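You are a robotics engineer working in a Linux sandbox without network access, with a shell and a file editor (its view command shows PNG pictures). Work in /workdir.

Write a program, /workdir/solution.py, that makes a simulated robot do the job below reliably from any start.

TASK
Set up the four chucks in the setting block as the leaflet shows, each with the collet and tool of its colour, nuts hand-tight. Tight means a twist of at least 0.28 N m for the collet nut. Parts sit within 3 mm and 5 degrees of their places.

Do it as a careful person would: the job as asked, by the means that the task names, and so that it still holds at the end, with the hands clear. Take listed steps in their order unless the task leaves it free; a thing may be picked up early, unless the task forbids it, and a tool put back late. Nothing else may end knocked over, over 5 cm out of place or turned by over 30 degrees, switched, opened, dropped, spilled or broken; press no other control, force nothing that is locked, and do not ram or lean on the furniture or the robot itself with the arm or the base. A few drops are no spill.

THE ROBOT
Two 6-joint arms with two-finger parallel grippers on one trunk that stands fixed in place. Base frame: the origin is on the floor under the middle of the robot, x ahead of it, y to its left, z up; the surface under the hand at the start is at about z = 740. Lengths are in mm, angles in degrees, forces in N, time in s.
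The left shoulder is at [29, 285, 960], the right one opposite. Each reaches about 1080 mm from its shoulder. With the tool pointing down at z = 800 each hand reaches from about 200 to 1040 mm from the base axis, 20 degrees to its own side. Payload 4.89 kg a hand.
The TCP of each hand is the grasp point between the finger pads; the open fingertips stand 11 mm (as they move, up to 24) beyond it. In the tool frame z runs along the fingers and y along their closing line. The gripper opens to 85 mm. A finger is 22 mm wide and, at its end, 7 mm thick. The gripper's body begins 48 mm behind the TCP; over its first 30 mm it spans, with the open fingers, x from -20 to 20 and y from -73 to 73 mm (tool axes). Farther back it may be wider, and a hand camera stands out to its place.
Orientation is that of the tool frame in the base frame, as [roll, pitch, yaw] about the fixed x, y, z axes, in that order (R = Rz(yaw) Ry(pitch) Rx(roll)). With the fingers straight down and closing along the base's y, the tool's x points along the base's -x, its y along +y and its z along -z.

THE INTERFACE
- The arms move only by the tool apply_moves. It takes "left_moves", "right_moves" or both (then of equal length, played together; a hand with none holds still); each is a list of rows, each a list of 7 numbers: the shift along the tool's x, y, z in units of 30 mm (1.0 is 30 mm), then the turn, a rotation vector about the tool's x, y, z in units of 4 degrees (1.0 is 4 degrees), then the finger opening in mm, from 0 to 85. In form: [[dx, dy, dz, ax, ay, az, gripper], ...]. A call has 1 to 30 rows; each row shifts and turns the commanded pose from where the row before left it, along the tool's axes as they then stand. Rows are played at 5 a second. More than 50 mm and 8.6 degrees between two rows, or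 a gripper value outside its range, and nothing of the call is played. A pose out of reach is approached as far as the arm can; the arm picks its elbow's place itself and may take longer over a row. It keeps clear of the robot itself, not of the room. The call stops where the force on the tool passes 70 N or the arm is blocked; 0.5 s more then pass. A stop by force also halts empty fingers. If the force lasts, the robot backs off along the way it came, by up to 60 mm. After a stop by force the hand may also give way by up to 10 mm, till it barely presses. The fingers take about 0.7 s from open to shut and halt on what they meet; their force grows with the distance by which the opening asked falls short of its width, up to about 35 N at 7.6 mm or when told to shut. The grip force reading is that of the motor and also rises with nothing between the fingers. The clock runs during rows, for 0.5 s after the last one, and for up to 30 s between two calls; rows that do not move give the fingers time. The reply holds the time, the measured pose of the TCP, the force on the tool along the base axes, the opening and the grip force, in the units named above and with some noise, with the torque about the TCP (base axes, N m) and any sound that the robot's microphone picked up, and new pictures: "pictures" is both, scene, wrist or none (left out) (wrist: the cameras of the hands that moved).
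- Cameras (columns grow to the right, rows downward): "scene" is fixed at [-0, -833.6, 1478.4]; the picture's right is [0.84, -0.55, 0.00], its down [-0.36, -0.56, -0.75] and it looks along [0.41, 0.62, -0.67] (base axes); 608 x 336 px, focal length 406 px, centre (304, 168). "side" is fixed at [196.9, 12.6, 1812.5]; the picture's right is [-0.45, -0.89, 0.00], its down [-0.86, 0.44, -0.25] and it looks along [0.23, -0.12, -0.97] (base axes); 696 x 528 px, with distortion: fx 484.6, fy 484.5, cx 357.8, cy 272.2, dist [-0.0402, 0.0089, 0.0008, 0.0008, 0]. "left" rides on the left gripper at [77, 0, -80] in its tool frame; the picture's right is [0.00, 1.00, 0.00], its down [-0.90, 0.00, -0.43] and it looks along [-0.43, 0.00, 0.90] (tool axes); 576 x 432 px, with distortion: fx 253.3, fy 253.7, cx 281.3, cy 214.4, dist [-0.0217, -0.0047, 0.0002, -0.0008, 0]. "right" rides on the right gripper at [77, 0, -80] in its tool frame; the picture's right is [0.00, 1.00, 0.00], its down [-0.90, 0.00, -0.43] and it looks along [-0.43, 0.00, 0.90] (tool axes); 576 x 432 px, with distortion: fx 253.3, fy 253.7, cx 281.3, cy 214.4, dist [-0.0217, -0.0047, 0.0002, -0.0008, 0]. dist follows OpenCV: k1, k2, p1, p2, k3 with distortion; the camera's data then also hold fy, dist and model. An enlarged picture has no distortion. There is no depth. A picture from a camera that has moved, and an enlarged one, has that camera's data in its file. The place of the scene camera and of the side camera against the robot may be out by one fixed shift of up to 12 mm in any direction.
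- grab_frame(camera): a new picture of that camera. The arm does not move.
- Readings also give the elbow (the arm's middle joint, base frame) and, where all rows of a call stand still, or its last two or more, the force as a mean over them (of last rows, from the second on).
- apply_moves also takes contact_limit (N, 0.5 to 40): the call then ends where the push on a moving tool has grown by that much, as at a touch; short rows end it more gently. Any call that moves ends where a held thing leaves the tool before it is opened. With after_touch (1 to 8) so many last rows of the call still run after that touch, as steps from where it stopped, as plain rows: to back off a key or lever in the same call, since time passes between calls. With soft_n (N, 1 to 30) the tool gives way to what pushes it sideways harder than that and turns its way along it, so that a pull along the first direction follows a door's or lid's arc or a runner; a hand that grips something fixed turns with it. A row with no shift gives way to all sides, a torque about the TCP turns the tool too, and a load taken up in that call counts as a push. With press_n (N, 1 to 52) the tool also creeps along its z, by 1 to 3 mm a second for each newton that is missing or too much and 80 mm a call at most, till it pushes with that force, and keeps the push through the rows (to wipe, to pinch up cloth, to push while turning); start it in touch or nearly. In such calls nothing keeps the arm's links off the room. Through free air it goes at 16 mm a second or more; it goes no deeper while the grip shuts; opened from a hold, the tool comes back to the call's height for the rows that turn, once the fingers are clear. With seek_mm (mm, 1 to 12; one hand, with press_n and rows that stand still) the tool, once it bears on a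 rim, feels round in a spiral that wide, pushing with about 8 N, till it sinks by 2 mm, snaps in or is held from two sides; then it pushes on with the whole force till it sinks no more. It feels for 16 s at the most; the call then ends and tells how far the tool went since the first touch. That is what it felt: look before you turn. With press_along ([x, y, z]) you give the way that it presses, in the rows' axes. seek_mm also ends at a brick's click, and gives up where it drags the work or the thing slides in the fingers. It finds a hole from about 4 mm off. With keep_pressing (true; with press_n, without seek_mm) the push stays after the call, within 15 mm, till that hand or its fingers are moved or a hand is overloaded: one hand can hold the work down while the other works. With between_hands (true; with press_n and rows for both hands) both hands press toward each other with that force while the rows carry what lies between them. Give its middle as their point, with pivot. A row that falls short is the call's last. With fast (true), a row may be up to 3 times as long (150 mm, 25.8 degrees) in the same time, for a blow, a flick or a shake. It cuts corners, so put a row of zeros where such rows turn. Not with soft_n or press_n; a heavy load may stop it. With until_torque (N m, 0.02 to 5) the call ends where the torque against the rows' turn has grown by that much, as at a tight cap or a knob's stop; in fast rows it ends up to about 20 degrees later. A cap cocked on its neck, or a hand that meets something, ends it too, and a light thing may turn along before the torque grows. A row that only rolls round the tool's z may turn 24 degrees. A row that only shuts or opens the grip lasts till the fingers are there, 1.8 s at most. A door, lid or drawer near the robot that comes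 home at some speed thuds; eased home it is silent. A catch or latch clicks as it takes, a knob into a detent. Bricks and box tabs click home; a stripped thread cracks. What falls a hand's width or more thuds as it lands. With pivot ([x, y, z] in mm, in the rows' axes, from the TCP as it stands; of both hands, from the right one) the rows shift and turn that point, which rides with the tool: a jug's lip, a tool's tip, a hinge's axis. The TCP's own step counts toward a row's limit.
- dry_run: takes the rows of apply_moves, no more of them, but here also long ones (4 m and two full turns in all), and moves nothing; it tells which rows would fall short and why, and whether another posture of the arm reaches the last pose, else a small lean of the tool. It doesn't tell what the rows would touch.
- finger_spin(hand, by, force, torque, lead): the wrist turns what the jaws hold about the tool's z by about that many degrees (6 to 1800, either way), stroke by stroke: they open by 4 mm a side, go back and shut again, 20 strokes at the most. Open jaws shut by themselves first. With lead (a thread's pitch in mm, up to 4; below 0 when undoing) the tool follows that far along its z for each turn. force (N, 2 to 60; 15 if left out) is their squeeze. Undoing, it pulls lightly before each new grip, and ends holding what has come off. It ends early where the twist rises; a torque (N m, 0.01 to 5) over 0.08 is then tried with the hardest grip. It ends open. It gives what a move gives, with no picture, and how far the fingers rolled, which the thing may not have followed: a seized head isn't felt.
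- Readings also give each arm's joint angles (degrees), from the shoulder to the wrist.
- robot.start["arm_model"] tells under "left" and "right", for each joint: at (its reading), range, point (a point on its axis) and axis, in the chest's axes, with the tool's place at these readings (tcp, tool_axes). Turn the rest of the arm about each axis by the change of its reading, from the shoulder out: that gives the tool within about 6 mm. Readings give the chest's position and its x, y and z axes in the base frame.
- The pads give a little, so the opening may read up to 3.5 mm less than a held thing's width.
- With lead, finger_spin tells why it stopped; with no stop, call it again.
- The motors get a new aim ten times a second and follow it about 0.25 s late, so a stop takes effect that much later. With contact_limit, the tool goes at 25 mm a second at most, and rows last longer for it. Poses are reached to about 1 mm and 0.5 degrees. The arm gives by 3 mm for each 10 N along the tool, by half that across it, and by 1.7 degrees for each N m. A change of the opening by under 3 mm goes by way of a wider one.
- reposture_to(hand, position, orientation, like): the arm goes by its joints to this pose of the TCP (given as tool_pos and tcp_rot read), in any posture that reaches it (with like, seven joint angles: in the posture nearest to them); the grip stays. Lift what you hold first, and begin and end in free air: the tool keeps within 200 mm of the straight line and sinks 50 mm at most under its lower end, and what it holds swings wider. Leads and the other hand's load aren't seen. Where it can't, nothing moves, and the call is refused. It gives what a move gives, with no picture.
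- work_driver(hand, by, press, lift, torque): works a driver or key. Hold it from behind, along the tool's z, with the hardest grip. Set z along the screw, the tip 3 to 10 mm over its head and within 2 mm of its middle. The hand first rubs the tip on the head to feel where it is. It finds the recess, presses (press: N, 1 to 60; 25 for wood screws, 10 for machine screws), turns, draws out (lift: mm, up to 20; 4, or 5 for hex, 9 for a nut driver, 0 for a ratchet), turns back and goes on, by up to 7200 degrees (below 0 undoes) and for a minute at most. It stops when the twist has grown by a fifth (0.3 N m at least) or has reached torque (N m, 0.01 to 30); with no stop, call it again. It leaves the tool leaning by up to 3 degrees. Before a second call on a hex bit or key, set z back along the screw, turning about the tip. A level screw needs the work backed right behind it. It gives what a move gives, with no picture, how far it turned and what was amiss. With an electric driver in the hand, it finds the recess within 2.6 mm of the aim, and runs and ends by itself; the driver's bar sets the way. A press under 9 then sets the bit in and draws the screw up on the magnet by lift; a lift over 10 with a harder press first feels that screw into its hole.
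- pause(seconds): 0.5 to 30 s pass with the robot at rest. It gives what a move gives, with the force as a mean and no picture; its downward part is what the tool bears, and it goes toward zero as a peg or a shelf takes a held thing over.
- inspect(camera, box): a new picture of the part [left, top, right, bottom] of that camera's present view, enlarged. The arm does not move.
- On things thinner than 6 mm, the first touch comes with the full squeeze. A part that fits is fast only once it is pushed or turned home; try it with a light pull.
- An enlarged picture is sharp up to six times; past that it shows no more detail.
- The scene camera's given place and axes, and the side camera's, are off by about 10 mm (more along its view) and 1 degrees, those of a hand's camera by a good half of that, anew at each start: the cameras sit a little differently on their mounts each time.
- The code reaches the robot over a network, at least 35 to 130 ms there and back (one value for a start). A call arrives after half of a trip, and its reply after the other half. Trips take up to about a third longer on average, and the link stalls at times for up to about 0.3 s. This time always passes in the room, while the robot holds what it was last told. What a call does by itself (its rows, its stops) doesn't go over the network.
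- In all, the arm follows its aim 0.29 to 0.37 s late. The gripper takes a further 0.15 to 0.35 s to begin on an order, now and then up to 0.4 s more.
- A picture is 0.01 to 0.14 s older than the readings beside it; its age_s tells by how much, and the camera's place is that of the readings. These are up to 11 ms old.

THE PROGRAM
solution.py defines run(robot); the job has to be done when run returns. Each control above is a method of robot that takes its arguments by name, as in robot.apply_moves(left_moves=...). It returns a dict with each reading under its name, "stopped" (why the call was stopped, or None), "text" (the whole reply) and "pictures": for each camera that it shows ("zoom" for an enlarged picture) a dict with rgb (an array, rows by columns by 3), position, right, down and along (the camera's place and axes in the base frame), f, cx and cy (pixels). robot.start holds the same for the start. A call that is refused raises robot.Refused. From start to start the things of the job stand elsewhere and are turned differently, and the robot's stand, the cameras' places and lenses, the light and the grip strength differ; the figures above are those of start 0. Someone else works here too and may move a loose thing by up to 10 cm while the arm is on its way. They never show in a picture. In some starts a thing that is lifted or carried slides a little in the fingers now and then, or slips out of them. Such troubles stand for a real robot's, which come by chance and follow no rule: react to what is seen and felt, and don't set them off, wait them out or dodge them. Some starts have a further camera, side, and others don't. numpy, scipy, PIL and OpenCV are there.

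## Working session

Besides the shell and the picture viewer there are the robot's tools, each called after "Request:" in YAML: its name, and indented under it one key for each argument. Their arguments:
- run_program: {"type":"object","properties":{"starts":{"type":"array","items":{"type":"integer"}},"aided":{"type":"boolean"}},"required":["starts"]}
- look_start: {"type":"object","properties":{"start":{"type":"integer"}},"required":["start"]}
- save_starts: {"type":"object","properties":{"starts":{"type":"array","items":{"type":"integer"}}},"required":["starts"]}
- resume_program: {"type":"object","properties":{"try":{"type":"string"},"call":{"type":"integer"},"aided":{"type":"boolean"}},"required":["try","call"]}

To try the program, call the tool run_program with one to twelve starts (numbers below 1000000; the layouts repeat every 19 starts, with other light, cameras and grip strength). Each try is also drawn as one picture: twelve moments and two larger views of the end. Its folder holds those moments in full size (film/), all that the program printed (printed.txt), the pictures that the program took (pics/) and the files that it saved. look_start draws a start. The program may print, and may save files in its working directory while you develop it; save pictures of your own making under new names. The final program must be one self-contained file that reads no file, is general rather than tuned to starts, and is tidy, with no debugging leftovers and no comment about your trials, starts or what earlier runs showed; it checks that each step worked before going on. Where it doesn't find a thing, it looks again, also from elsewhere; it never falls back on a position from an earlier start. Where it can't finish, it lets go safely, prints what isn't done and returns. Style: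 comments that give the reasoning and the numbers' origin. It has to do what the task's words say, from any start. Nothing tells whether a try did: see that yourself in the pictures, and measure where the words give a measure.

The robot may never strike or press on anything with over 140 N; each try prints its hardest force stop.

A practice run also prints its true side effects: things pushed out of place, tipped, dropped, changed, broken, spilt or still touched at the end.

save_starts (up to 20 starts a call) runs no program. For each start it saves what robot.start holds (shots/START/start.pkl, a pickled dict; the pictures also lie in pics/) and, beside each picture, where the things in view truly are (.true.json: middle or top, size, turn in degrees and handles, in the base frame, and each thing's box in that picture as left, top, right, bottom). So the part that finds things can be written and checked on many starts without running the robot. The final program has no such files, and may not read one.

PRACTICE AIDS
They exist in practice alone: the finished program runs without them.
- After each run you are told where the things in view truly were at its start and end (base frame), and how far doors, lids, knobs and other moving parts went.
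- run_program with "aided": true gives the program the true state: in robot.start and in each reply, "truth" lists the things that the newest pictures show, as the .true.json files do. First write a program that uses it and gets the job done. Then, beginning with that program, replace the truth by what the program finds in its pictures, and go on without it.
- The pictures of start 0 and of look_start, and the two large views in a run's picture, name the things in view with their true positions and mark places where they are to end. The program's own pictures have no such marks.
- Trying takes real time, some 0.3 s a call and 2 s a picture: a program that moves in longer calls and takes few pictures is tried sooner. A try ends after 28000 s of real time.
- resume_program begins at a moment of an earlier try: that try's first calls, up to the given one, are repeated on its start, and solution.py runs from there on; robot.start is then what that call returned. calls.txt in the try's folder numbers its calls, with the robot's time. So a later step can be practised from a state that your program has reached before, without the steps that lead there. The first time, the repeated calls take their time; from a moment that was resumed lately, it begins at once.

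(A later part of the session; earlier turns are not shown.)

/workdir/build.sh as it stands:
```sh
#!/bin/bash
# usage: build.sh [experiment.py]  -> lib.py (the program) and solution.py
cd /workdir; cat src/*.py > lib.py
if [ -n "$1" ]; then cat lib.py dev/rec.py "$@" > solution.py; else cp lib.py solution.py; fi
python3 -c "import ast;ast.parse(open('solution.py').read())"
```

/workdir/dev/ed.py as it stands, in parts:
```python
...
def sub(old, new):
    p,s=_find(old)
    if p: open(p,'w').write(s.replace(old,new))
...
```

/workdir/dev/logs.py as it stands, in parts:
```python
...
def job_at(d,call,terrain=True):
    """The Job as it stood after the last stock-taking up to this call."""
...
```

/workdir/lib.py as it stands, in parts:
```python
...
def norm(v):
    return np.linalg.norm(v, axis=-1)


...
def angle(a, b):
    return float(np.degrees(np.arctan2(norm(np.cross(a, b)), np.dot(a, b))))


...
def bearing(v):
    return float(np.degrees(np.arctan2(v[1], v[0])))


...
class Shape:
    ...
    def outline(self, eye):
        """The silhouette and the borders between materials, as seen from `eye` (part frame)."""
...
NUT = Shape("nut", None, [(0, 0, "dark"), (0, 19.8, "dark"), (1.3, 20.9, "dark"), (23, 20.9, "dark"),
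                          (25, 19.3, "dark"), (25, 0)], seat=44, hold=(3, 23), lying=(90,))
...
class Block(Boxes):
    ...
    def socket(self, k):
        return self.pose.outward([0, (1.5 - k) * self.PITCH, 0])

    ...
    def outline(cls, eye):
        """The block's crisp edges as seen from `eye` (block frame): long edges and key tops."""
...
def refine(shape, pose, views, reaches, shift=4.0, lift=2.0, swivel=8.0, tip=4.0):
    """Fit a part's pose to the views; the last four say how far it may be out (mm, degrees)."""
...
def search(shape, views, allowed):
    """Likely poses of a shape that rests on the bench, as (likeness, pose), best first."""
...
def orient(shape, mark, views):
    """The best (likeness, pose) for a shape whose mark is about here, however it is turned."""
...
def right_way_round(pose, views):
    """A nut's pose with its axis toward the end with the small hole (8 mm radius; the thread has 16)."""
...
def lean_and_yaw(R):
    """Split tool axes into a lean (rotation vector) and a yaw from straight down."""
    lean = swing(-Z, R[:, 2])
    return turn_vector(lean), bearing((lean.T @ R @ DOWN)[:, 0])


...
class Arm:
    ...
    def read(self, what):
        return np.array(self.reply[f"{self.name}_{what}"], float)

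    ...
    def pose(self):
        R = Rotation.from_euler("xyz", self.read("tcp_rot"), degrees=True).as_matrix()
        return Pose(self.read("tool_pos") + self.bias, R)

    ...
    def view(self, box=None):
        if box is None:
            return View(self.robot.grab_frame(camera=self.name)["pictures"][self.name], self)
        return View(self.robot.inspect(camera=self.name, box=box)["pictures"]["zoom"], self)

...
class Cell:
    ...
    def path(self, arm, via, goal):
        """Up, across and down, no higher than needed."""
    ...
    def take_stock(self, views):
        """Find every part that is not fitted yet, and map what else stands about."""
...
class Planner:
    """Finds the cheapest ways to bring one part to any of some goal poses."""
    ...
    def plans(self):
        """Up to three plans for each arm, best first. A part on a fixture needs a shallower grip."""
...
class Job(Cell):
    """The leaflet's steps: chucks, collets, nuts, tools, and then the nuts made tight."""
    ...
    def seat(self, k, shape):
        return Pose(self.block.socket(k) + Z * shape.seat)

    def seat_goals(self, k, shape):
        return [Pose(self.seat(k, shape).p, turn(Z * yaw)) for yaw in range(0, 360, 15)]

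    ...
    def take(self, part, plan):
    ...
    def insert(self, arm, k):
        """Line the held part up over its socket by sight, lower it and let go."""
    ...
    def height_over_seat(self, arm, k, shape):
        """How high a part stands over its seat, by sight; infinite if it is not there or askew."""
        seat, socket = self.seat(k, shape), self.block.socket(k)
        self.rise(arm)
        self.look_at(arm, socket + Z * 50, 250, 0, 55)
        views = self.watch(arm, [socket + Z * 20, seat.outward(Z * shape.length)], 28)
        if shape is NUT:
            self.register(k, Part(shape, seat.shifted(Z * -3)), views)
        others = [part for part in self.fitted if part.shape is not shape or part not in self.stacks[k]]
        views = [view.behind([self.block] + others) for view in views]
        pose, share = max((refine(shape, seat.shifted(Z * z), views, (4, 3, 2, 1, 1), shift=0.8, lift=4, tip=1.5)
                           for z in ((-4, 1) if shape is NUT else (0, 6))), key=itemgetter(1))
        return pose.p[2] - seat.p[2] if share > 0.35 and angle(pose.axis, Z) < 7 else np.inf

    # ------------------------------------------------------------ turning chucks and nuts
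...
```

```bash
cd /workdir && cat dev/ed.py dev/logs.py dev/tr.sh dev/trace.py dev/sum.py dev/rec.py; cat dev/inject.py; cat dev/fits.py dev/pics.py
```

```text
import glob
def _find(text):
    hits=[(p,open(p).read()) for p in sorted(glob.glob('/workdir/src/*.py'))]; hits=[h for h in hits if text in h[1]]
    if len(hits)==1 and hits[0][1].count(text)==1: return hits[0]
    print('!! NOT APPLIED',[(p,s.count(text)) for p,s in hits],repr(text[:80])); return None,None
def sub(old, new):
    p,s=_find(old)
    if p: open(p,'w').write(s.replace(old,new))
def between(first, upto, new):
    """replace from `first` up to (not including) `upto` (None: end of file)"""
    p,s=_find(first)
    if p:
        i=s.index(first); j=s.find(upto,i+1) if upto else len(s)
        if j<0: return print('!! NO END',repr(upto))
        open(p,'w').write(s[:i]+new+s[j:])
import pickle,glob,cv2,numpy as np,json
np.set_printoptions(precision=2,suppress=True,linewidth=190)
def folder(r): return glob.glob('/workdir/runs/%03d_*'%r)[0] if isinstance(r,int) else r
def load(r):
    f=open(folder(r)+'/log.pkl','rb');L=[]
    while True:
        try:L.append(pickle.load(f))
        except EOFError:break
    return L
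import sys; sys.path.insert(0,'/workdir')
import lib
class Rb:
    Refused=Exception
class Run:
    """Rebuilds the arms and every hand-camera View of a recorded run."""
    def __init__(s,r):
        s.dir=folder(r); s.L=load(r); s.robot=Rb(); s.robot.start=s.L[0][3]
        s.arms={h:lib.Arm(s.robot,h) for h in('left','right')}
        s.shots={}; s.notes=[]; last=s.robot.start; s.replies={}
        for n,name,kw,o in s.L:
            if name=='note': s.notes.append((n,kw,o)); continue
            if 'left_tool_pos' in o: last=o
            s.replies[n]=last
            if name in('grab_frame','inspect') and kw['camera'] in s.arms:
                c=list(o['pictures'])[0]; s.shots[n]=(kw['camera'],c,o['pictures'][c],last)
        fs=[f for f in glob.glob(s.dir+'/pics/*.png') if not f.split('/')[-1].startswith('000_')]
        fs.sort(key=lambda f:int(f.split('/')[-1].split('_')[0])); fs=fs[max(0,len(fs)-len(s.shots)):]
        if len(fs)!=len(s.shots): print('pictures',len(fs),'shots',len(s.shots))
        s.files=dict(zip(s.shots,fs))
    def bgr(s,n): return cv2.imread(s.files[n])
    def view(s,n):
        h,c,p,rep=s.shots[n]; a=s.arms[h]; a.reply=rep
        b=s.bgr(n); v=lib.View(dict(p,rgb=b[:,:,::-1]),a); v.bgr=b; v.n=n
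        return v
    def tagged(s,tag): return [(n,d) for n,t,d in s.notes if t==tag]
    def views(s,tag): return [s.view(n) for n,d in s.tagged(tag)]
def calibrated(d):
    r=Run(d); pose,c=pickle.load(open('/workdir/cal006.pkl','rb'))[d]
    for h,(m,b) in c.items(): r.arms[h].mount,r.arms[h].bias=m,b
    r.block=lib.Block(pose); r.sv=r.views('survey')
    G=lib.level_grid(pose.p-[260,450,0],pose.p+[0,450,0],15,740).reshape(-1,3)
    for a in r.arms.values(): a.wood=lib.wood_hue([v for v in r.sv if v.arm is a],G)
    r.truth=list({str(dd['truth']['centre']):dd['truth'] for n,dd in r.tagged('part')}.values())
    return r
def matim(v):
    m=lib.materials(v)[...,:6]
    return np.clip(m[...,:5]@np.array([(-200,-200,55),(-200,55,55),(-200,30,-200),(55,-200,-200),(-200,-200,-200.)])+m[...,5:]*200+(1-m[...,5:])*[90,130,160],0,255).astype('u1')
def draw(v,items,s=1.5,im=None):
    if im is None: im=cv2.resize((255*(np.clip(v.rgb[...,::-1],0,255)/255.)**.7).astype('u1'),None,fx=s,fy=s,interpolation=cv2.INTER_CUBIC)
    for pose,ol in items:
        P=pose.outward(ol(pose.inward(v.eye.p)).points);P=P[v.sees(P)]
        for u in (v.project(P)+.5)*s-.5: cv2.circle(im,tuple(np.round(u).astype(int).tolist()),1 if s*v.f>900 else 0,(255,0,255),-1)
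    return im
def shape_of(name):
    if 'nut' in name: return lib.NUT
    k=[c in name.split('-')[0] for c in lib.COLOURS].index(True)
    return (lib.CHUCKS if 'chuck' in name else lib.COLLETS if 'collet' in name else lib.TOOLS)[k]
SH={s.name:s for s in lib.CHUCKS+lib.COLLETS+lib.TOOLS+[lib.NUT]}
def job_at(d,call,terrain=True):
    """The Job as it stood after the last stock-taking up to this call."""
    r=Run('/workdir/runs/'+d); j=lib.Job(r.robot); j.arms=[r.arms['right'],r.arms['left']]
    n,st=[x for x in r.tagged('state') if x[0]<=call][-1]
    j.block=lib.Block(lib.Pose(*st['block']))
    for h,(p,R,b,w) in st['arms'].items(): a=r.arms[h]; a.mount,a.bias,a.wood=lib.Pose(p,R),b,w
    P=lambda x:lib.Part(SH[x[0]],lib.Pose(*x[1:]))
    j.loose=[P(x) for x in st['loose']]; j.stacks=[[P(x) for x in s] for s in st['stacks']]
    j.sv=[r.view(k) for k in [x for x in r.tagged('stock') if x[0]<=call][-1][1]['views']]
    if terrain: j.terrain=lib.Terrain(j.block,j.sv,j.loose+j.fitted)
    return r,j
def ortho(j,s=1):
    t=j.terrain; G=lib.level_grid(t.low,t.low+np.r_[t.height.shape,0]*t.STEP,2./s,740); im=np.zeros(G.shape,'u1'); best=np.full(G.shape[:2],1e9)
    for v in j.sv:
        px=v.project(G); ok=lib.sample(v.open_mask(),px,cv2.BORDER_CONSTANT)>.9; d=np.where(ok,lib.norm((G-v.eye.p)[...,:2]),1e9); m=d<best; best[m]=d[m]; im[m]=lib.sample(v.bgr,px)[m]
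    h=cv2.resize(t.height.astype('f4'),im.shape[1::-1],interpolation=cv2.INTER_NEAREST); c=cv2.applyColorMap((255*np.sqrt(h/280)).astype('u1'),cv2.COLORMAP_TURBO); c[h==0]=im[h==0]//2
    return np.hstack([im[::-1,::-1],c[::-1,::-1]])
#!/bin/bash
awk -v a=$2 -v b=$3 '$1>=a && $1<=b' /workdir/runs/$1/out.txt | sed -E 's/  +/ /g; s/\[ /[/g; s/^ ?([0-9]+) [0-9]+ /\1 /; s/hand would fall short://' | grep -v "^[0-9]* =" | cut -c1-${4:-150}

# ---- development tracing (not part of the final program)
import os, traceback
cv2.setNumThreads(1)
np.set_printoptions(precision=1, suppress=True, linewidth=200)
_out = open('out.txt', 'w'); _R = [None]; _J = [None]; _depth = [0]
def _fmt(x):
    if isinstance(x, Pose):
        if x.axis[2] < -0.02 : l, y = lean_and_yaw(x.R); return '%s l%.0f@%.0f y%.0f' % (x.p, norm(l), bearing(-x.axis), y)
        return '%s t%.1f@%.0f' % (x.p, angle(x.axis, Z), bearing(x.axis))
    if isinstance(x, Part): return '<%s %s>' % (x.shape.name, _fmt(x.pose))
    if isinstance(x, (Shape, Arm)): return x.name
    if isinstance(x, Plan): return 'Plan(%s %s o%d)' % (x.arm.name, _fmt(x.take), x.opening)
    if isinstance(x, (list, tuple)): return '[%d]' % len(x) if len(x) > 3 else '(' + ', '.join(map(_fmt, x)) + ')'
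    if isinstance(x, (float, np.floating)): return '%.2f' % x
    if isinstance(x, (Cell, Planner, View, Boxes)) or callable(x): return ''
    return str(x)[:70]
def _say(*a):
    r = _R[0]; t = max([a_.reply['t'] for a_ in _J[0].arms]) if _J[0] else 0
    print('%4d %4.0f %s' % (r.n, t, ' ' * _depth[0]), *a, file=_out, flush=True)
def _wrap(owner, name, after=None, before=True):
    f = getattr(owner, name) if owner else globals()[name]
    def g(*a, **k):
        head = name + ' ' + ' '.join(_fmt(x) for x in list(a) + list(k.values()))
        if before: _say(head)
        _depth[0] += 1; c = _time.process_time()
        try: r = f(*a, **k)
        except Exception as e:
            _say('!!', name, repr(e)); raise
        finally: _depth[0] -= 1
        c = _time.process_time() - c
        extra = after(r, *a, **k) if after else ''
        if r is not None or extra or not before: _say('=' + name if before else head, '->', _fmt(r), extra or '', 'cpu%.0f' % c if c > 2 else '')
        return r
    if owner: setattr(owner, name, g)
    else: globals()[name] = g
def _state(job):
    P = lambda p: (p.shape.name, p.pose.p, p.pose.R)
    if job.block: _R[0].note('state', block=(job.block.pose.p, job.block.pose.R), arms={a.name: (a.mount.p, a.mount.R, a.bias, a.wood) for a in job.arms},
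               loose=[P(p) for p in job.loose], stacks=[[P(p) for p in s] for s in job.stacks])
def _stock(r, job, views):
    _R[0].note('stock', views=[v.n for v in views]); _state(job)
    return '%d: ' % len(job.loose) + ' '.join(_fmt(p) for p in job.loose if p.pose.axis[2] < .99 or abs(p.pose.p[2] - 741.5) > 3.5)
def _fit(r, outline, place, spread, views, *a):
    owner = getattr(outline, '__self__', None)
    _R[0].note('fit', shape=getattr(owner, 'name', 'block'), views=[v.n for v in views], p=r[0].p, R=r[0].R, share=r[1]); return getattr(owner, 'name', 'block')
_vi = View.__init__
def _view_init(s, *a): _vi(s, *a); s.n = _R[0].n
View.__init__ = _view_init
_ji = Job.__init__
def _job_init(s, *a): _ji(s, *a); _J[0] = s
Job.__init__ = _job_init
_fe = fit_edges; _quiet = [0]
def fit_edges(*a):
    r = _fe(*a)
    if not _quiet[0]: _say('fit', _fit(r, *a), _fmt(r))
    return r
def _hush(f):
    def g(*a):
        _quiet[0] += 1
        try: return f(*a)
        finally: _quiet[0] -= 1
    return g
search = _hush(search); orient = _hush(orient); Job.check_grip = _hush(Job.check_grip)
_wrap(None, 'orient', None, False)
def _grip(r, j, a, views):
    _R[0].note('fit', shape=a.held.shape.name, views=[v.n for v in views], p=a.load.pose.p, R=a.load.pose.R, share=0)
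    was = _was[0]; d = a.held.handle - was.handle
    return 'slid %s swung %.1f like %.2f' % (d, angle(was.pose.axis, a.held.pose.axis), likeness(a.held.shape, a.load.pose, views))
_was = [None]; _cg = Job.check_grip
def _check(j, a, v): _was[0] = copy(a.held); return _cg(j, a, v)
Job.check_grip = _check; _wrap(Job, 'check_grip', _grip, False)
for _n in 'find_block survey examine park take put_down make_room drag rub reach_down drop_over_keys start_nut tighten hunt recover bring'.split(): _wrap(Job, _n)
_wrap(Job, 'take_stock', _stock, False); _wrap(Planner, 'plans', None, False); _wrap(Job, 'hover', lambda r, j, a, k: _fmt(a.pose), False)
_wrap(Job, 'sight', lambda r, j, a, k: _fmt(a.load), False); _wrap(Job, 'height_over_seat', None, False); _wrap(Job, 'stroke', None, False)
_wrap(Arm, 'feel_to', lambda r, a, *x, **k: _fmt(a.load.pose if a.held else a.pose), False)
_wrap(None, 'calibrate', lambda r, b, v: _fmt(b.pose) + str([((MOUNT.inverse() @ a.mount).p, a.bias) for a in _J[0].arms]), False)
_ob = Arm.objection
def _objection(a, p):
    r = _ob(a, p)
    if r: _say('objection', a.name, _fmt(p[-1]), r[:200].replace('\n', ' '))
    return r
Arm.objection = _objection
_run = run
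_at = Job.attempt
def _attempt(j, *a):
    if _time.time() - _R[0].t0 > LIMIT: raise Trouble('dev time limit')
    return _at(j, *a)
Job.attempt = _attempt; LIMIT = 7000; Job.TRIES = 9
def run(robot):
    _R[0] = Recorder(robot)
    try: _run(_R[0])
    except Exception:
        _say(traceback.format_exc()); raise
    finally: _say('END cpu %.0f wall %.0f' % (_time.process_time(), _time.time() - _R[0].t0))
import sys,re,glob
import numpy as np
for d in sys.argv[1:]:
    print('==',d.split('/')[-1]); cur=''
    for l in open(d+'/out.txt'):
        l=re.sub(' +',' ',l.strip()).replace('[ ','['); w=l.split(' ')
        if len(w)<3: continue
        if w[2]=='bring': cur=' '.join(w[3:])
        show=(w[2]=='!!' and w[3] in('bring','tighten','recover')) or w[2] in('hunt','=hunt','make_room','DROP','drag','rub','END','put_down') or 'Traceback' in l or 'Error' in l
        if w[2]=='check_grip':
            m=re.search(r'slid \[(.*)\] swung (\S+) like (\S+)',l); s=np.array(m[1].split(),float)
            if np.linalg.norm(s)>2.2 or float(m[2])>4 or float(m[3])<(.3 if "tool" in cur else .5): print(' ',w[0],cur,m[0])
        if w[2]=='take_stock' and '<' in l: print(' ',w[0],'stock',l.split('None')[1][:200])
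        if w[2]=='=bring' and w[4]=='False': print(' ',w[0],cur,'False')
        if show: print(' ',w[0],' '.join(w[2:])[:110].replace('Trouble',''))


# ---- development recorder (not part of the final program)
import pickle as _pk, time as _time
class Recorder:
    def __init__(s, robot):
        s._r = robot; s.Refused = robot.Refused; s.start = robot.start; s.n = 0
        s._f = open('log.pkl', 'wb'); s._put('start', {}, robot.start); s.t0 = _time.time()
    def _put(s, name, kw, out):
        o = {k: v for k, v in out.items() if k != 'pictures'}
        o['pictures'] = {c: {k: v for k, v in p.items() if k != 'rgb'} for c, p in out.get('pictures', {}).items()}
        o['wall'] = _time.time(); o['cpu'] = _time.process_time()
        _pk.dump((s.n, name, kw, o), s._f); s._f.flush()
    def note(s, tag, **data):
        _pk.dump((s.n, 'note', tag, data), s._f); s._f.flush()
    def __getattr__(s, name):
        def call(**kw):
            out = getattr(s._r, name)(**kw); s.n += 1; s._put(name, kw, out)
            return out
        return call
# ---- development: drop parts on purpose, to exercise the recovery
import random as _rnd
LIMIT = 7000
_todo = {}
def _plan_drops(seed):
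    g = _rnd.Random(seed)
    for name in g.sample([s.name for s in TOOLS], 2) + g.sample([s.name for s in CHUCKS], 1) + g.sample([s.name for s in COLLETS] + ['nut'] * 2, 1):
        _todo[name] = g.uniform(0.35, 1.0)
_play = Arm.play; _carry = [False]; _hv = Job.hover
def _hover(j, a, k):
    _carry[0] = True
    try: return _hv(j, a, k)
    finally: _carry[0] = False
Job.hover = _hover
def _playing(a, poses, **o):
    if _carry[0] and a.held and a.held.shape.name in _todo:
        n = max(1, int(_todo.pop(a.held.shape.name) * len(poses)))
        while n > 26:
            _play(a, poses[:20]); poses = poses[20:]; n -= 20
        part = (poses + poses[-1:] * 4)[:n + 3]
        rows = a.rows(part)
        for row in list(rows.values())[0][n:]: row[6] = round(a.held.shape.width + 7)
        a.reply = a.robot.apply_moves(**rows); a.aim = part[-1]
        _say('DROP', _fmt(a.load), n, len(poses))
        name, a.held = a.held.shape.name, None
        _play(a, [a.aim.shifted(Z * 15), a.aim.shifted(Z * 30)]); a.set_grip(0)
        raise Trouble(f'dev drop of {name}')
    return _play(a, poses, **o)
Arm.play = _playing
def _no_tighten(j, k): j.tight[k] = True
_run2 = run
def run(robot):
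    _plan_drops(str(robot.start['left_tool_pos']) + str(robot.start['right_force']))
    _run2(robot)
import sys; sys.path.insert(0,'/workdir/dev')
from logs import *
from lib import *
# usage: fits.py run call ... : overlays of the fits noted at these calls
ims=[];W=400;cols=4
for a in sys.argv[1:]:
    if a.startswith('w='): W=int(a[2:]); continue
    if a.startswith('c='): cols=int(a[2:]); continue
    if 'start' in a: r,j=job_at(a,10**6,False); continue
    F=[d for n,d in r.tagged('fit') if n==int(a)]; F=list({d['shape']:d for d in sorted(F,key=lambda d:d['share'])}.values())
    for k in F[0]['views']:
        v=r.view(k); im=draw(v,[(Pose(d['p'],d['R']),SH[d['shape']].outline if d['shape'] in SH else Block.outline) for d in F],W/576)
        im=cv2.resize(im,(W,W*3//4)); cv2.putText(im,str(k),(4,16),0,.55,(0,255,255),2); ims.append(im)
while len(ims)%cols: ims.append(0*ims[0])
cv2.imwrite('/workdir/v/p.png',np.vstack([np.hstack(ims[i:i+cols]) for i in range(0,len(ims),cols)]))
import sys; sys.path.insert(0,'/workdir/dev')
from logs import *
# usage: pics.py run n1 n2 ... [run2 n...]  -> v/p.png
ims=[];W=420;g=.7;cols=3
for a in sys.argv[1:]:
    if a.startswith('w='): W=int(a[2:]); continue
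    if a.startswith('g='): g=float(a[2:]); continue
    if a.startswith('c='): cols=int(a[2:]); continue
    if 'start' in a: r=Run('/workdir/runs/'+a); continue
    n=int(a); n=max(k for k in r.files if k<=n)
    im=cv2.resize((255*(r.bgr(n)/255.)**g).astype('u1'),(W,W*3//4),interpolation=cv2.INTER_AREA)
    cv2.putText(im,str(n),(4,16),0,.55,(0,255,255),2); ims.append(im)
while len(ims)%cols: ims.append(0*ims[0])
cv2.imwrite('/workdir/v/p.png',np.vstack([np.hstack(ims[i:i+cols]) for i in range(0,len(ims),cols)]))
```

```bash
cd /workdir && ./dev/tr.sh 022_start259 540 660 170; echo; python3 - <<'E'
import glob,re,collections
import numpy as np
# shares of the fits that were accepted by height_over_seat, by kind
res=collections.defaultdict(list)
for f in sorted(glob.glob('runs/01[3-9]*/out.txt')+glob.glob('runs/02*/out.txt')):
    L=open(f).read().split('\n')
    for i,l in enumerate(L):
        if ' height_over_seat' in l and '->' in l:
            s=[float(re.search(r'([\d.]+)\)\s*$',x)[1]) for x in L[i-2:i] if ' fit ' in x]
            if not s: continue
            kind=[k for k in('chuck','collet','nut','tool') if k in l][0]
            h=l.split('->')[1].split()[0]
            res[kind].append((max(s),h,f.split('/')[1],l.split()[0]))
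for k,v in res.items():
    v.sort(); print(k,len(v)); print('  ',[x for x in v if 0.25<x[0]<0.7][:50])
E
```

```text
585 take_stock [32] -> None 7: cpu8
585 bring 1 nut 0
585 plans -> [6] cpu2
588 fit nut ([368.6 -114.2 740.5] t0.0@-80, 1.00)
588 take <nut [368.6 -114.2 740.5] t0.0@-80> Plan(right [368.6 -114.3 765.9] l0@-80 y30 o56)
588 reach_down <nut [368.6 -114.2 740.5] t0.0@-80> Plan(right [368.6 -114.3 765.9] l0@-80 y30 o56)
590 feel_to right 767.94 5 -> False [369.6 -114.8 768.8] l0@-123 y30 
591 feel_to right 765.94 4 1.50 -> False [369.6 -113.9 765.6] l0@-105 y30 
595 hover right 1 -> None [528.6 -30.6 917.5] l0@-105 y30 
597 fit yellow chuck ([529.6 -31.5 745.4] t0.0@0, 0.78)
597 check_grip right (, ) -> None slid [-0.3 0.3 0.4] swung 0.6 like 0.81 
597 fit yellow chuck ([529.9 -32. 745.3] t0.0@0, 0.77)
597 sight right 1 -> [529.9 -32. 855.3] <nut [528. -30.6 892.1] t0.5@-157> 
599 feel_to right 888.25 4 -> False [531.8 -32.3 862.1] t0.3@-104 
601 feel_to right 881.75 4 2 -> False [530.5 -31.8 857.1] t0.4@-81 
602 feel_to right 878.75 4 3 -> True [530.4 -31.7 856.4] t0.3@-104 
608 fit yellow chuck ([530.1 -31.7 746.1] t0.0@0, 0.58)
608 fit yellow chuck ([529.7 -31.3 745.6] t0.0@0, 0.78)
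608 fit nut ([529.3 -31.1 855.6] t0.2@-32, 0.91)
608 fit nut ([529.3 -31.1 855.6] t0.2@-36, 0.91)
608 height_over_seat right 1 nut -> -0.39 
608 start_nut 1
612 feel_to right 885.38 5 -> False [530.2 -32.5 885.3] l0@-0 y90 
619 stroke right 180 20 0.25 1.12 -> False 
623 stroke right 180 20 0.25 1.12 -> False 
627 stroke right 180 20 0.25 1.12 -> False 
631 stroke right 180 20 0.25 1.12 -> False 
636 fit yellow chuck ([529.9 -31.3 746. ] t0.0@0, 0.52)
636 fit yellow chuck ([529.8 -31. 745.4] t0.0@0, 0.81)
636 fit nut ([529.4 -31.2 852.5] t0.2@165, 0.89)
636 fit nut ([529.4 -31.2 852.5] t0.1@171, 0.89)
636 height_over_seat right 1 nut -> -3.46 
636 bring 2 nut 0
636 plans -> [6] 
639 fit nut ([398.5 -218.3 741.4] t0.1@157, 0.91)
639 take <nut [398.5 -218.3 741.4] t0.1@157> Plan(right [398.5 -218.3 766.8] l0@157 y0 o56)
639 reach_down <nut [398.5 -218.3 741.4] t0.1@157> Plan(right [398.5 -218.3 766.8] l0@157 y0 o56)
641 feel_to right 768.81 5 -> False [399.5 -217.8 770.1] l0@135 y-0 
642 feel_to right 766.81 4 1.50 -> False [398.7 -217.6 767.2] l0@135 y-0 
646 hover right 2 -> None [528.3 -109.8 914.2] l0@-124 y30 
648 fit green chuck ([529.8 -109.7 745.4] t0.0@0, 0.77)
648 check_grip right (, ) -> None slid [-1.4 0.2 1.4] swung 0.3 like 0.63 
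648 fit green chuck ([529.8 -109.5 745.8] t0.0@0, 0.75)
648 sight right 2 -> [529.8 -109.5 855.8] <nut [529.2 -109. 886.9] t0.3@-169> 
649 feel_to right 890.65 4 -> False [530.6 -107.7 863.4] t0.3@-169 
651 feel_to right 884.15 4 2 -> False [529.7 -109.8 858. ] t0.3@-169 
652 feel_to right 881.15 4 3 -> True [530.3 -109. 855.9] t0.3@174 
658 fit green chuck ([530.1 -109.1 746. ] t0.0@0, 0.64)
658 fit green chuck ([530.4 -109. 745.6] t0.0@0, 0.75)
658 fit nut ([529.6 -109.2 855.6] t0.3@-177, 0.84)
658 fit nut ([529.6 -109.2 855.6] t0.2@-167, 0.84)
658 height_over_seat right 2 nut -> -0.38 
658 start_nut 2

chuck 477
   [(0.46, '0.40', '013_start200', '146'), (0.48, '4.91', '013_start203', '126'), (0.53, '-0.87', '022_start260', '152'), (0.53, '0.45', '013_start200', '254'), (0.55, '-1.27', '019_start252', '163'), (0.56, '6.14', '019_start254', '249'), (0.57, '-1.84', '022_start262', '484'), (0.57, '5.31', '013_start200', '212'), (0.58, '-2.27', '019_start251', '156'), (0.58, '4.96', '015_start242', '140'), (0.58, '5.76', '022_start260', '172'), (0.58, '6.50', '014_start216', '214'), (0.58, '6.79', '013_start200', '241'), (0.59, '3.78', '022_start262', '460'), (0.59, '5.49', '014_start211', '267'), (0.59, '6.05', '014_start209', '254'), (0.59, '6.08', '014_start212', '329'), (0.6, '0.60', '013_start200', '222'), (0.6, '5.41', '022_start269', '138'), (0.6, '5.49', '015_start236', '215'), (0.6, '6.45', '014_start211', '121'), (0.61, '-0.31', '019_start252', '204'), (0.61, '-0.77', '015_start236', '229'), (0.61, '0.13', '019_start254', '272'), (0.61, '5.34', '015_start246', '417'), (0.61, '5.80', '015_start229', '188'), (0.62, '-0.74', '015_start236', '197'), (0.62, '-0.88', '022_start261', '153'), (0.62, '0.17', '022_start263', '159'), (0.62, '5.04', '015_start243', '366'),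 (0.62, '5.87', '019_start250', '176'), (0.62, '5.97', '013_start192', '119'), (0.62, '6.00', '013_start195', '118'), (0.62, '6.07', '014_start209', '155'), (0.62, '6.18', '015_start242', '404'), (0.62, '6.40', '014_start222', '155'), (0.63, '-0.16', '014_start220', '140'), (0.63, '-1.04', '015_start242', '182'), (0.63, '6.18', '019_start256', '501'), (0.63, '6.27', '014_start225', '188'), (0.63, '6.36', '014_start216', '184'), (0.63, '6.42', '013_start203', '157'), (0.63, '6.47', '014_start220', '205'), (0.64, '-0.50', '019_start257', '161'), (0.64, '0.64', '014_start216', '196'), (0.64, '1.09', '013_start203', '138'), (0.64, '5.94', '022_start261', '299'), (0.64, '6.27', '022_start264', '224'), (0.64, '6.27', '022_start266', '195'), (0.64, '6.44', '015_start229', '146')]
collet 274
   [(0.59, '0.53', '014_start209', '425'), (0.68, '-0.86', '014_start222', '351'), (0.69, '3.66', '014_start212', '469')]
nut 559
   [(0.26, 'inf', '015_start234', '1620'), (0.35, 'inf', '014_start209', '513'), (0.47, '-2.70', '022_start259', '517'), (0.52, '-4.55', '013_start200', '1027'), (0.56, '-3.04', '013_start200', '443'), (0.6, '-4.84', '013_start200', '1083'), (0.6, '-5.22', '013_start200', '1053'), (0.61, '-2.54', '013_start200', '597'), (0.64, '-3.32', '013_start200', '489'), (0.66, '-2.91', '013_start200', '551'), (0.67, '0.14', '014_start209', '764')]
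tool 356
   [(0.63, '0.34', '014_start216', '747')]
```

```bash
cd /workdir && ./dev/tr.sh 022_start259 480 540 170; cat dev/t_height.py; ./build.sh; python3 dev/fits.py 022_start259 517 013_start200 443 1027 597
```

```text
482 hover right 3 -> None [535.4 -182.4 923.8] l15@30 y30 
484 fit blue chuck ([530.3 -188.2 745.9] t0.0@0, 0.76)
484 check_grip right (, ) -> None slid [-0.6 0.2 0.6] swung 0.4 like 0.74 
484 fit blue chuck ([530. -187.6 745.8] t0.0@0, 0.77)
484 sight right 3 -> [530. -187.6 836.8] <blue collet [531.2 -184.5 877. ] t0.6@24> 
486 feel_to right 900.21 4 -> False [528.6 -190.1 853.7] t0.2@80 
488 feel_to right 893.71 4 2 -> False [531.3 -187.7 847.3] t0.3@77 
489 feel_to right 881.71 4 3 -> True [531.3 -187. 837.9] t0.3@62 
495 fit blue collet ([530.3 -186.2 837.5] t0.5@-75, 1.00)
495 fit blue collet ([530.3 -186.2 837.5] t0.5@-75, 1.00)
495 height_over_seat right 3 blue collet -> 0.48 
495 bring 0 nut 0
495 plans -> [6] 
498 fit nut ([440.3 -119.7 740.8] t0.0@171, 0.85)
498 take <nut [440.3 -119.7 740.8] t0.0@171> Plan(right [440.3 -119.7 766.2] l0@171 y15 o56)
498 reach_down <nut [440.3 -119.7 740.8] t0.0@171> Plan(right [440.3 -119.7 766.2] l0@171 y15 o56)
500 feel_to right 768.19 5 -> False [440.3 -119.6 767.9] l0@-165 y15 
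501 feel_to right 766.19 4 1.50 -> False [440.3 -119.3 767.2] l0@-165 y15 
505 DROP <nut [527.4 44.1 887.7] t0.1@-27> 13 14
507 !! hover Trouble('dev drop of nut')
507 !! bring Trouble('dev drop of nut')
509 recover 0 nut
509 park right
517 fit red chuck ([529.3 46.8 745.9] t0.0@0, 0.65)
517 fit red chuck ([529.2 47.1 745.9] t0.0@0, 0.77)
517 fit nut ([529.9 48.1 853.3] t1.2@-47, 0.47)
517 fit nut ([529.8 47.9 853.4] t1.1@-43, 0.45)
517 height_over_seat left 0 nut -> -2.70 
517 survey 
import sys; sys.path.insert(0,'/workdir/dev')
from logs import *
from lib import *
import glob,os,re
res={}
for d in sorted(glob.glob('/workdir/runs/015_*')):
    r,j=job_at(os.path.basename(d),130,False); fits=r.tagged('fit')
    for l in open(d+'/out.txt'):
        m=re.match(r'\s*(\d+)\s+\d+\s+height_over_seat\s+(\w+) (\d) (.*) -> (\S+)',l)
        if not m or m[5]=='inf' or not('nut' in m[4] or 'chuck' in m[4]): continue
        n,k,sh=int(m[1]),int(m[3]),SH[m[4]]
        views=[r.view(v) for v in [f for a,f in fits if a==n][0]['views']]
        if len(views)>1: views[1]=views[1].behind([Boxes(views[0].hand,hand_boxes(85))])
        seat=j.seat(k,sh); me=Part(sh,seat.shifted(Z*float(m[5])))
        others=[Part(CHUCKS[i],j.seat(i,CHUCKS[i])) for i in range(4) if i!=k]
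        base,ol,scr=(j.seat(k,CHUCKS[k]),CHUCKS[k].outline,[j.block]) if sh is NUT else (j.block.pose,Block.outline,[])
        for v in views:
            p,s=fit_edges(ol,base.shifted,[1.2]*3,[v.behind(scr+others+[me])],(3.4,2,1.5,1))
            if s>.35: v.reading=v.reading.shifted(base.p-p.p)
        vs=[v.behind([j.block]+others) for v in views]
        p,s=max((refine(sh,seat.shifted(Z*z),vs,(4,3,2,1,1),shift=.8,lift=4,tip=1.5) for z in((-4,1) if sh is NUT else (0,6))),key=lambda x:x[1])
        res.setdefault(sh.kind,[]).append((float(m[5]),p.p[2]-seat.p[2]))
np.set_printoptions(precision=1,linewidth=200)
for k,v in res.items(): v=np.array(v); print(k,'\n',np.sort(v[:,0]),'\n',np.sort(v[:,1]))
```

View /workdir/v/p.png

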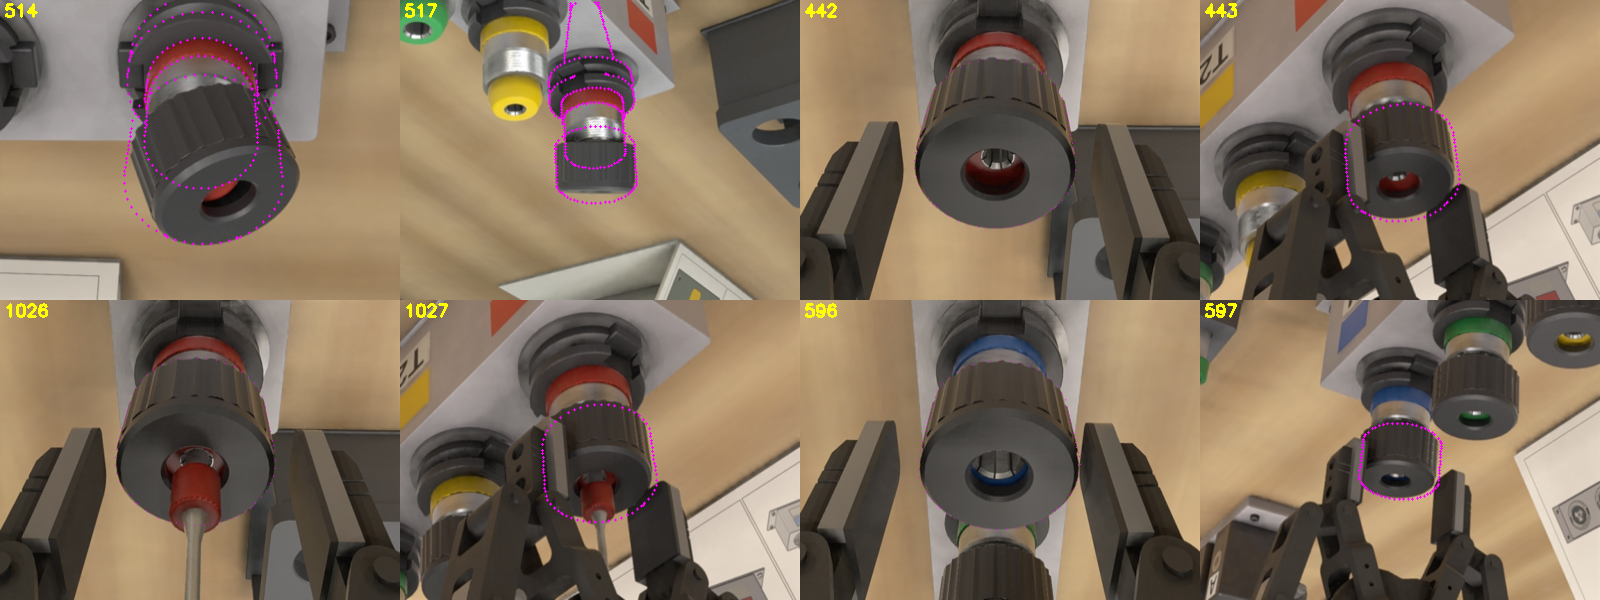

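```bash
cd /workdir && cat > /tmp/e1.py <<'E'
import sys; sys.path.insert(0,'/workdir/dev')
from ed import *
sub('''        return pose.p[2] - seat.p[2] if share > 0.35 and angle(pose.axis, Z) < 7 else np.inf
''','''        # A nut is so squat that even a cocked one meets half of the upright outline.
        upright = share > (0.58 if shape is NUT else 0.35) and angle(pose.axis, Z) < 7
        return pose.p[2] - seat.p[2] if upright else np.inf
''')
E
python3 /tmp/e1.py; ./build.sh; cat > /tmp/t1.py <<'E'
import sys; sys.path.insert(0,'/workdir/dev')
from logs import *
from lib import *
r,j=job_at('022_start259',585)
j.stacks[0].pop()
def ex(self,part):
    print('examine',part.pose.p,angle(part.pose.axis,Z),bearing(part.pose.axis))
    if norm((part.mark-j.block.socket(0))[:2])>25: return False
    vs=[r.view(514),r.view(517)]
    sc,p=orient(NUT,part.mark,vs); p,sh=refine(NUT,p,vs,(1,1)); part.pose=right_way_round(p,vs); print(sc,sh,part.pose.p,angle(part.pose.axis,Z),bearing(part.pose.axis)); return sh>.5
Job.examine=ex
j.take_stock(j.sv); print(j.missing,[(p.shape.name,p.pose.p) for p in j.loose])
part=[p for p in j.loose if p.pose.p[2]>800][0]
for p in Planner(j,part,j.seat_goals(0,NUT)).plans(): print(p.arm.name,p.take.p,lean_and_yaw(p.take.R),p.opening)
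E
python3 /tmp/t1.py
```

```text
examine [523.88  51.98 872.23] 133.15303190330619 -9.59004395813753
0.8574059353471118 0.8918918918918919 [529.1   47.04 853.84] 23.64276911649331 52.71868040878151
[] [('nut', array([ 367.53, -114.86,  740.61])), ('red tool', array([ 438.71, -408.89,  744.34])), ('nut', array([ 492.91, -294.61,  739.76])), ('nut', array([ 398.19, -219.19,  741.57])), ('green tool', array([ 438.61, -282.78,  742.7 ])), ('blue tool', array([ 485.68, -230.83,  740.1 ])), ('yellow tool', array([ 438.54, -366.77,  743.11])), ('nut', array([529.1 ,  47.04, 853.84]))]
left [527.93  57.74 879.24] (array([-18.81,  14.32,   0.  ]), -15.000000000000002) 56
right [532.88  52.78 878.07] (array([-8.19,  3.72,  0.  ]), 45.41281594968584) 56
left [535.27  55.14 877.11] (array([-18.81,  14.32,   0.  ]), 15.000000000000002) 56
left [536.71  50.52 878.34] (array([-18.81,  14.32,   0.  ]), -75.00000000000003) 56
right [535.27  55.14 877.11] (array([-18.81,  14.32,   0.  ]), 15.000000000000002) 56
right [534.42  51.86 877.98] (array([-4.28, 10.37,  0.  ]), 73.83260336748906) 56
```

```bash
cd /workdir && python3 dev/sum.py runs/022_start265 | cut -c1-200 | head -90
```

```text
== 022_start265
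  114 stock  16: <green chuck [647.3 296.8 744.3] t74.8@89> <blue chuck [668.5 30. 744.1] t74.4@-174> cpu19
  126 DROP <red chuck [729.7 47.4 835.9] t0.1@40> 8 13
  128 !! bring ('dev drop of red chuck')
  202 stock  16: <green chuck [647.2 296.5 743.8] t74.9@89> <red chuck [632.6 129.5 747.2] t77.2@-156> <blue chuck [663.5 50.2 743.9] t74.8@-176> cpu17
  257 !! bring ('the red chuck is no longer where it was')
  329 stock  15: <green chuck [647.3 297. 744.1] t74.7@89> <red chuck [632. 130.2 746.9] t77.0@-156> <blue chuck [663.7 50.3 744.3] t74.9@-176> cpu14
  347 2 green chuck 0 slid [4.5 0.1 0.6] swung 40.3 like 0.82
  409 !! bring ('the blue chuck slipped out of the fingers')
  483 hunt red chuck [32] [5]
  492 =hunt -> True cpu12
  492 stock  14: <blue chuck [628.5 84.8 761.8] t90.6@-158> <red chuck [633.2 127. 744.2] t74.8@-159> cpu26
  512 3 blue chuck 0 slid [-2.5 -0.2 3.6] swung 26.4 like 0.69
  516 3 blue chuck 0 slid [1.6 0.1 -3. ] swung 0.9 like 0.69
  568 0 red chuck 1 slid [-1.3 0. 4. ] swung 27.6 like 0.79
  570 !! bring ('the red chuck slipped out of the fingers')
  644 hunt red chuck [32] ((0.45, <red chuck [730.1 47.2 751.3] t0.0@0>))
  680 =hunt -> False cpu17
  680 !! bring ('the red chuck is nowhere to be seen')
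  786 hunt red chuck [48] ((0.45, <red chuck [730.1 47.2 751.3] t0.0@0>))
  822 =hunt -> False cpu17
  822 !! bring ('the red chuck is nowhere to be seen')
  928 hunt red chuck [48] ((0.33, <red chuck [423.3 400.8 851.1] l0@174 y0>), (0.45, <red chuck [730.1 47.2 751.3] t
  964 =hunt -> False cpu16
  964 !! bring ('the red chuck is nowhere to be seen')
  1070 hunt red chuck [48] ((0.45, <red chuck [730.1 47.2 751.3] t0.0@0>))
  1106 =hunt -> False cpu15
  1106 !! bring ('the red chuck is nowhere to be seen')
  1212 hunt red chuck [48] ((0.45, <red chuck [730.1 47.2 751.3] t0.0@0>))
  1248 =hunt -> False cpu16
  1248 !! bring ('the red chuck is nowhere to be seen')
  1354 hunt red chuck [48] ((0.45, <red chuck [730.1 47.2 751.3] t0.0@0>))
  1381 =hunt -> False cpu13
  1381 !! bring ('the red chuck is nowhere to be seen')
  1487 hunt red chuck [48] ((0.45, <red chuck [730.1 47.2 751.3] t0.0@0>))
  1523 =hunt -> False cpu16
  1746 DROP <yellow tool [730.5 -31.5 895.8] t0.3@108> 14 19
  1748 !! bring ('dev drop of yellow tool')
  1854 hunt red chuck [48] ()
  1890 =hunt -> False cpu17
  1890 hunt yellow tool [48] ((0.45, <yellow tool [730. -30.8 842.3] t0.0@0>))
  1910 =hunt -> False cpu12
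  1944 DROP <blue tool [729.6 -186.9 894.5] t0.1@15> 11 14
  1946 !! bring ('dev drop of blue tool')
  2052 hunt red chuck [48] ((0.29, <red chuck [406.2 387.1 850.8] l1@-149 y-0>))
  2088 =hunt -> False cpu17
  2088 hunt yellow tool [48] ((0.38, <yellow tool [691.9 -19.4 738.7] t85.4@93>), (0.38, <yellow tool [700.1 82.4 746
  2097 =hunt -> True cpu10
  2097 stock  5: <blue tool [702.3 -254.7 745.4] t86.0@-92> <yellow tool [688.7 -31.9 746.7] t90.0@91> cpu40
  2106 make_room <yellow tool [688.9 -31.9 746. ] t89.6@91> [24]
  2106 drag <yellow tool [688.9 -31.9 746. ] t89.6@91>
  2106 rub <yellow tool [688.9 -31.9 746. ] t89.6@91>
  2106 rub <yellow tool [688.9 -31.9 746. ] t89.6@91>
  2106 !! bring ("the yellow tool lies out of the fingers' reach")
  2214 hunt red chuck [48] ()
  2250 =hunt -> False cpu16
  2250 hunt yellow tool [48] ((0.36, <yellow tool [683.6 -17.2 750.1] l85@-94 y87>), (0.45, <yellow tool [688.9 -31.9
  2259 =hunt -> True cpu9
  2259 stock  5: <blue tool [702.5 -254.7 745.3] t85.7@-92> <yellow tool [689. -31.7 746.5] t90.1@91> cpu40
  2281 !! bring ('the blue tool slipped out of the fingers')
  2387 hunt red chuck [48] ((0.37, <red chuck [415.8 398.5 850.4] l0@175 y0>), (0.22, <red chuck [421.1 436.1 854.1] 
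  2423 =hunt -> False cpu17
  2423 stock  5: <blue tool [591.2 -82.3 744.1] t83.8@13> <yellow tool [690. -31.5 746.7] t90.4@92> cpu29
  2432 make_room <yellow tool [689. -31.9 746. ] t89.7@91> [24]
  2432 rub <yellow tool [689. -31.9 746. ] t89.7@91>
  2432 rub <yellow tool [689. -31.9 746. ] t89.7@91>
  2432 drag <yellow tool [689. -31.9 746. ] t89.7@91>
  2442 put_down right
  2446 1 yellow tool 1 False
  2551 hunt red chuck [48] ((0.23, <red chuck [422.5 369.8 853. ] l0@174 y0>))
  2587 =hunt -> False cpu17
  2587 stock  5: <blue tool [547. -41.4 744.6] t84.7@91> <yellow tool [690.5 -32. 746.5] t90.1@92> cpu29
  2596 make_room <yellow tool [689. -31.7 745.9] t89.7@91> [24]
  2596 rub <yellow tool [689. -31.7 745.9] t89.7@91>
  2596 drag <yellow tool [689. -31.7 745.9] t89.7@91>
  2596 rub <yellow tool [689. -31.7 745.9] t89.7@91>
  2596 !! bring ("the yellow tool lies out of the fingers' reach")
  2704 hunt red chuck [48] ()
  2740 =hunt -> False cpu18
  2740 hunt yellow tool [48] ((0.34, <yellow tool [683.9 -16.7 749.5] l85@-94 y87>), (0.45, <yellow tool [689. -31.7 
  2749 =hunt -> True cpu9
  2749 stock  5: <blue tool [546.5 -41.5 744.7] t85.1@90> <yellow tool [688.8 -31.8 746.2] t89.7@91> cpu43
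  2795 make_room <yellow tool [688.5 -31.8 746.7] t89.9@90> [24]
  2795 drag <yellow tool [688.5 -31.8 746.7] t89.9@90>
  2795 rub <yellow tool [688.5 -31.8 746.7] t89.9@90>
  2795 rub <yellow tool [688.5 -31.8 746.7] t89.9@90>
  2795 !! bring ("the yellow tool lies out of the fingers' reach")
  2903 hunt red chuck [48] ()
  2921 =hunt -> False cpu8
  2921 make_room <yellow tool [693.4 47.2 739.6] t0.2@-84> [24]
```

```bash
cd /workdir && ./dev/tr.sh 022_start265 2900 2935 170; ./dev/tr.sh 022_start265 3060 3110 170;  ./dev/tr.sh 022_start265 245 258 170; python3 dev/fits.py 022_start265 2259 2921 257 c=4
```

```text
2903 hunt red chuck [48] ()
2903 orient red chuck [808.4 -556. 815. ] (, , ) -> (0.26, [716.9 -549.6 836.7] l76@176 y-8) 
2903 orient red chuck [730.1 47.2 837.3] (, , ) -> (0.31, [719.3 31.1 918. ] l11@-137 y65) 
2903 examine <red chuck [719.3 31.1 918. ] l11@-137 y65>
2912 fit red chuck ([721.8 32. 918.2] l9@-124 y66, 0.09)
2912 orient red chuck [731.8 42.9 833.2] (, , ) -> (0.27, [693.8 35.9 910.7] l20@-170 y20) cpu2
2912 fit red chuck ([693.5 35.5 911.1] l20@-169 y20, 0.10)
2912 examine <red chuck [716.9 -549.6 836.7] l76@176 y-8>
2921 fit red chuck ([718.4 -545.7 837.2] l76@173 y-10, 0.07)
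2921 orient red chuck [800.6 -555.9 816. ] (, , ) -> (0.29, [752.1 -546.5 879.8] l35@170 y-19) 
2921 fit red chuck ([752.5 -546.6 879.6] l34@170 y-19, 0.10)
2921 take_stock [48] -> None 4: cpu20
2921 bring 1 yellow tool 2
2921 plans -> () 
2921 make_room <yellow tool [693.4 47.2 739.6] t0.2@-84> [24]
2921 plans -> () 
2921 plans -> () 
2921 !! make_room Trouble("the yellow tool lies out of the fingers' reach")
2921 !! bring Trouble("the yellow tool lies out of the fingers' reach")
2921 recover 1 yellow tool
2921 park left
2929 fit yellow tool ([730. -31.5 836.7] t1.4@89, 0.07)
2929 fit yellow tool ([729.6 -30.6 838.9] t0.8@61, 0.06)
2929 height_over_seat right 1 yellow tool -> inf 
2929 survey 
3065 fit red chuck ([700.7 44.6 909.5] l20@-169 y38, 0.15)
3065 orient red chuck [729.2 55.1 831.7] (, , ) -> (0.29, [686.9 47.8 898.1] l34@180 y-0) 
3065 fit red chuck ([687.3 48.1 898.1] l34@179 y-0, 0.13)
3065 hunt yellow tool [48] ((0.45, <yellow tool [693.4 47.2 739.6] t0.2@-84>), (0.45, <yellow tool [730. -30.8 842.3] t0.0@0>))
3065 orient yellow tool [686. 32.9 749. ] (, , ) -> (0.36, [701.4 38.5 700.4] t15.1@177) 
3065 orient yellow tool [693.6 -33. 791. ] (, , ) -> (0.38, [692.6 -50. 835.4] l14@-129 y105) 
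3065 orient yellow tool [870.9 -136.5 797. ] (, , ) -> (0.20, [854.5 -131.2 834.5] l22@158 y-41) 
3065 orient yellow tool [622.7 11.3 917. ] (, , ) -> (0.42, [613.6 31.7 963.7] l23@133 y-100) 
3065 orient yellow tool [730. -30.8 888.6] (, , ) -> (0.28, [742.9 -46.8 845. ] t35.8@130) 
3065 examine <yellow tool [693.4 47.2 739.6] t0.2@-84>
3074 fit yellow tool ([692.3 47.9 741.3] t1.6@-15, 0.12)
3074 orient yellow tool [693.4 47. 786.4] (, , ) -> (0.34, [690. 90.4 803.1] l55@86 y169) 
3074 fit yellow tool ([690.1 90.6 802.6] l55@86 y169, 0.30)
3074 examine <yellow tool [613.6 31.7 963.7] l23@133 y-100>
3083 fit yellow tool ([610.5 32.8 962.8] l24@134 y-100, 0.02)
3083 orient yellow tool [625.9 18.4 920.5] (, , ) -> (0.18, [653.3 48.9 901.4] t56.5@-131) 
3083 fit yellow tool ([653.7 49.5 901.3] t57.0@-130, 0.06)
3083 examine <yellow tool [701.4 38.5 700.4] t15.1@177>
3092 fit yellow tool ([704.7 38.3 701.1] t16.7@170, 0.28)
3092 orient yellow tool [689.2 39.2 745.6] (, , ) -> (0.46, [677.3 6.2 778.9] l45@-116 y131) 
3092 fit yellow tool ([677.1 6.1 779.5] l45@-115 y131, 0.55)
3092 take_stock [48] -> None 4: <yellow tool [677.1 6.1 779.5] l45@-115 y131> cpu43
3092 bring 1 yellow tool 3
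3092 examine <yellow tool [677.1 6.1 779.5] l45@-115 y131>
3101 fit yellow tool ([674.7 5.7 777.7] l47@-121 y129, 0.42)
3101 orient yellow tool [691.4 36. 746.4] (, , ) -> (0.46, [678. 5.6 779.4] l45@-114 y131) 
3101 fit yellow tool ([677.7 5.7 779.5] l45@-114 y131, 0.52)
3101 plans -> () 
3101 make_room <yellow tool [677.7 5.7 779.5] l45@-114 y131> [24]
3101 plans -> () 
3101 plans -> () 
3101 drag <yellow tool [677.7 5.7 779.5] l45@-114 y131>
3101 rub <yellow tool [677.7 5.7 779.5] l45@-114 y131> 
3101 rub <yellow tool [677.7 5.7 779.5] l45@-114 y131> 
3106 fit yellow tool ([674.8 6.4 779.3] l46@-121 y129, 0.30)
3106 !! rub Trouble('the yellow tool is no longer where it was')
3106 !! make_room Trouble('the yellow tool is no longer where it was')
3106 !! bring Trouble('the yellow tool is no longer where it was')
3106 recover 1 yellow tool
3106 park left
247 park right
252 fit red chuck ([632.2 127.8 744.4] t74.8@-157, 0.60)
252 orient red chuck [555.2 95.8 766.3] (, , ) -> (0.65, [632.2 127.8 744.4] t74.8@-157) 
252 fit red chuck ([632.2 127.8 744.4] t74.8@-157, 0.60)
252 plans -> [6] cpu4
257 fit red chuck ([633. 127.1 744.4] t74.9@-158, 0.46)
257 !! bring Trouble('the red chuck is no longer where it was')
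257 recover 0 red chuck
```

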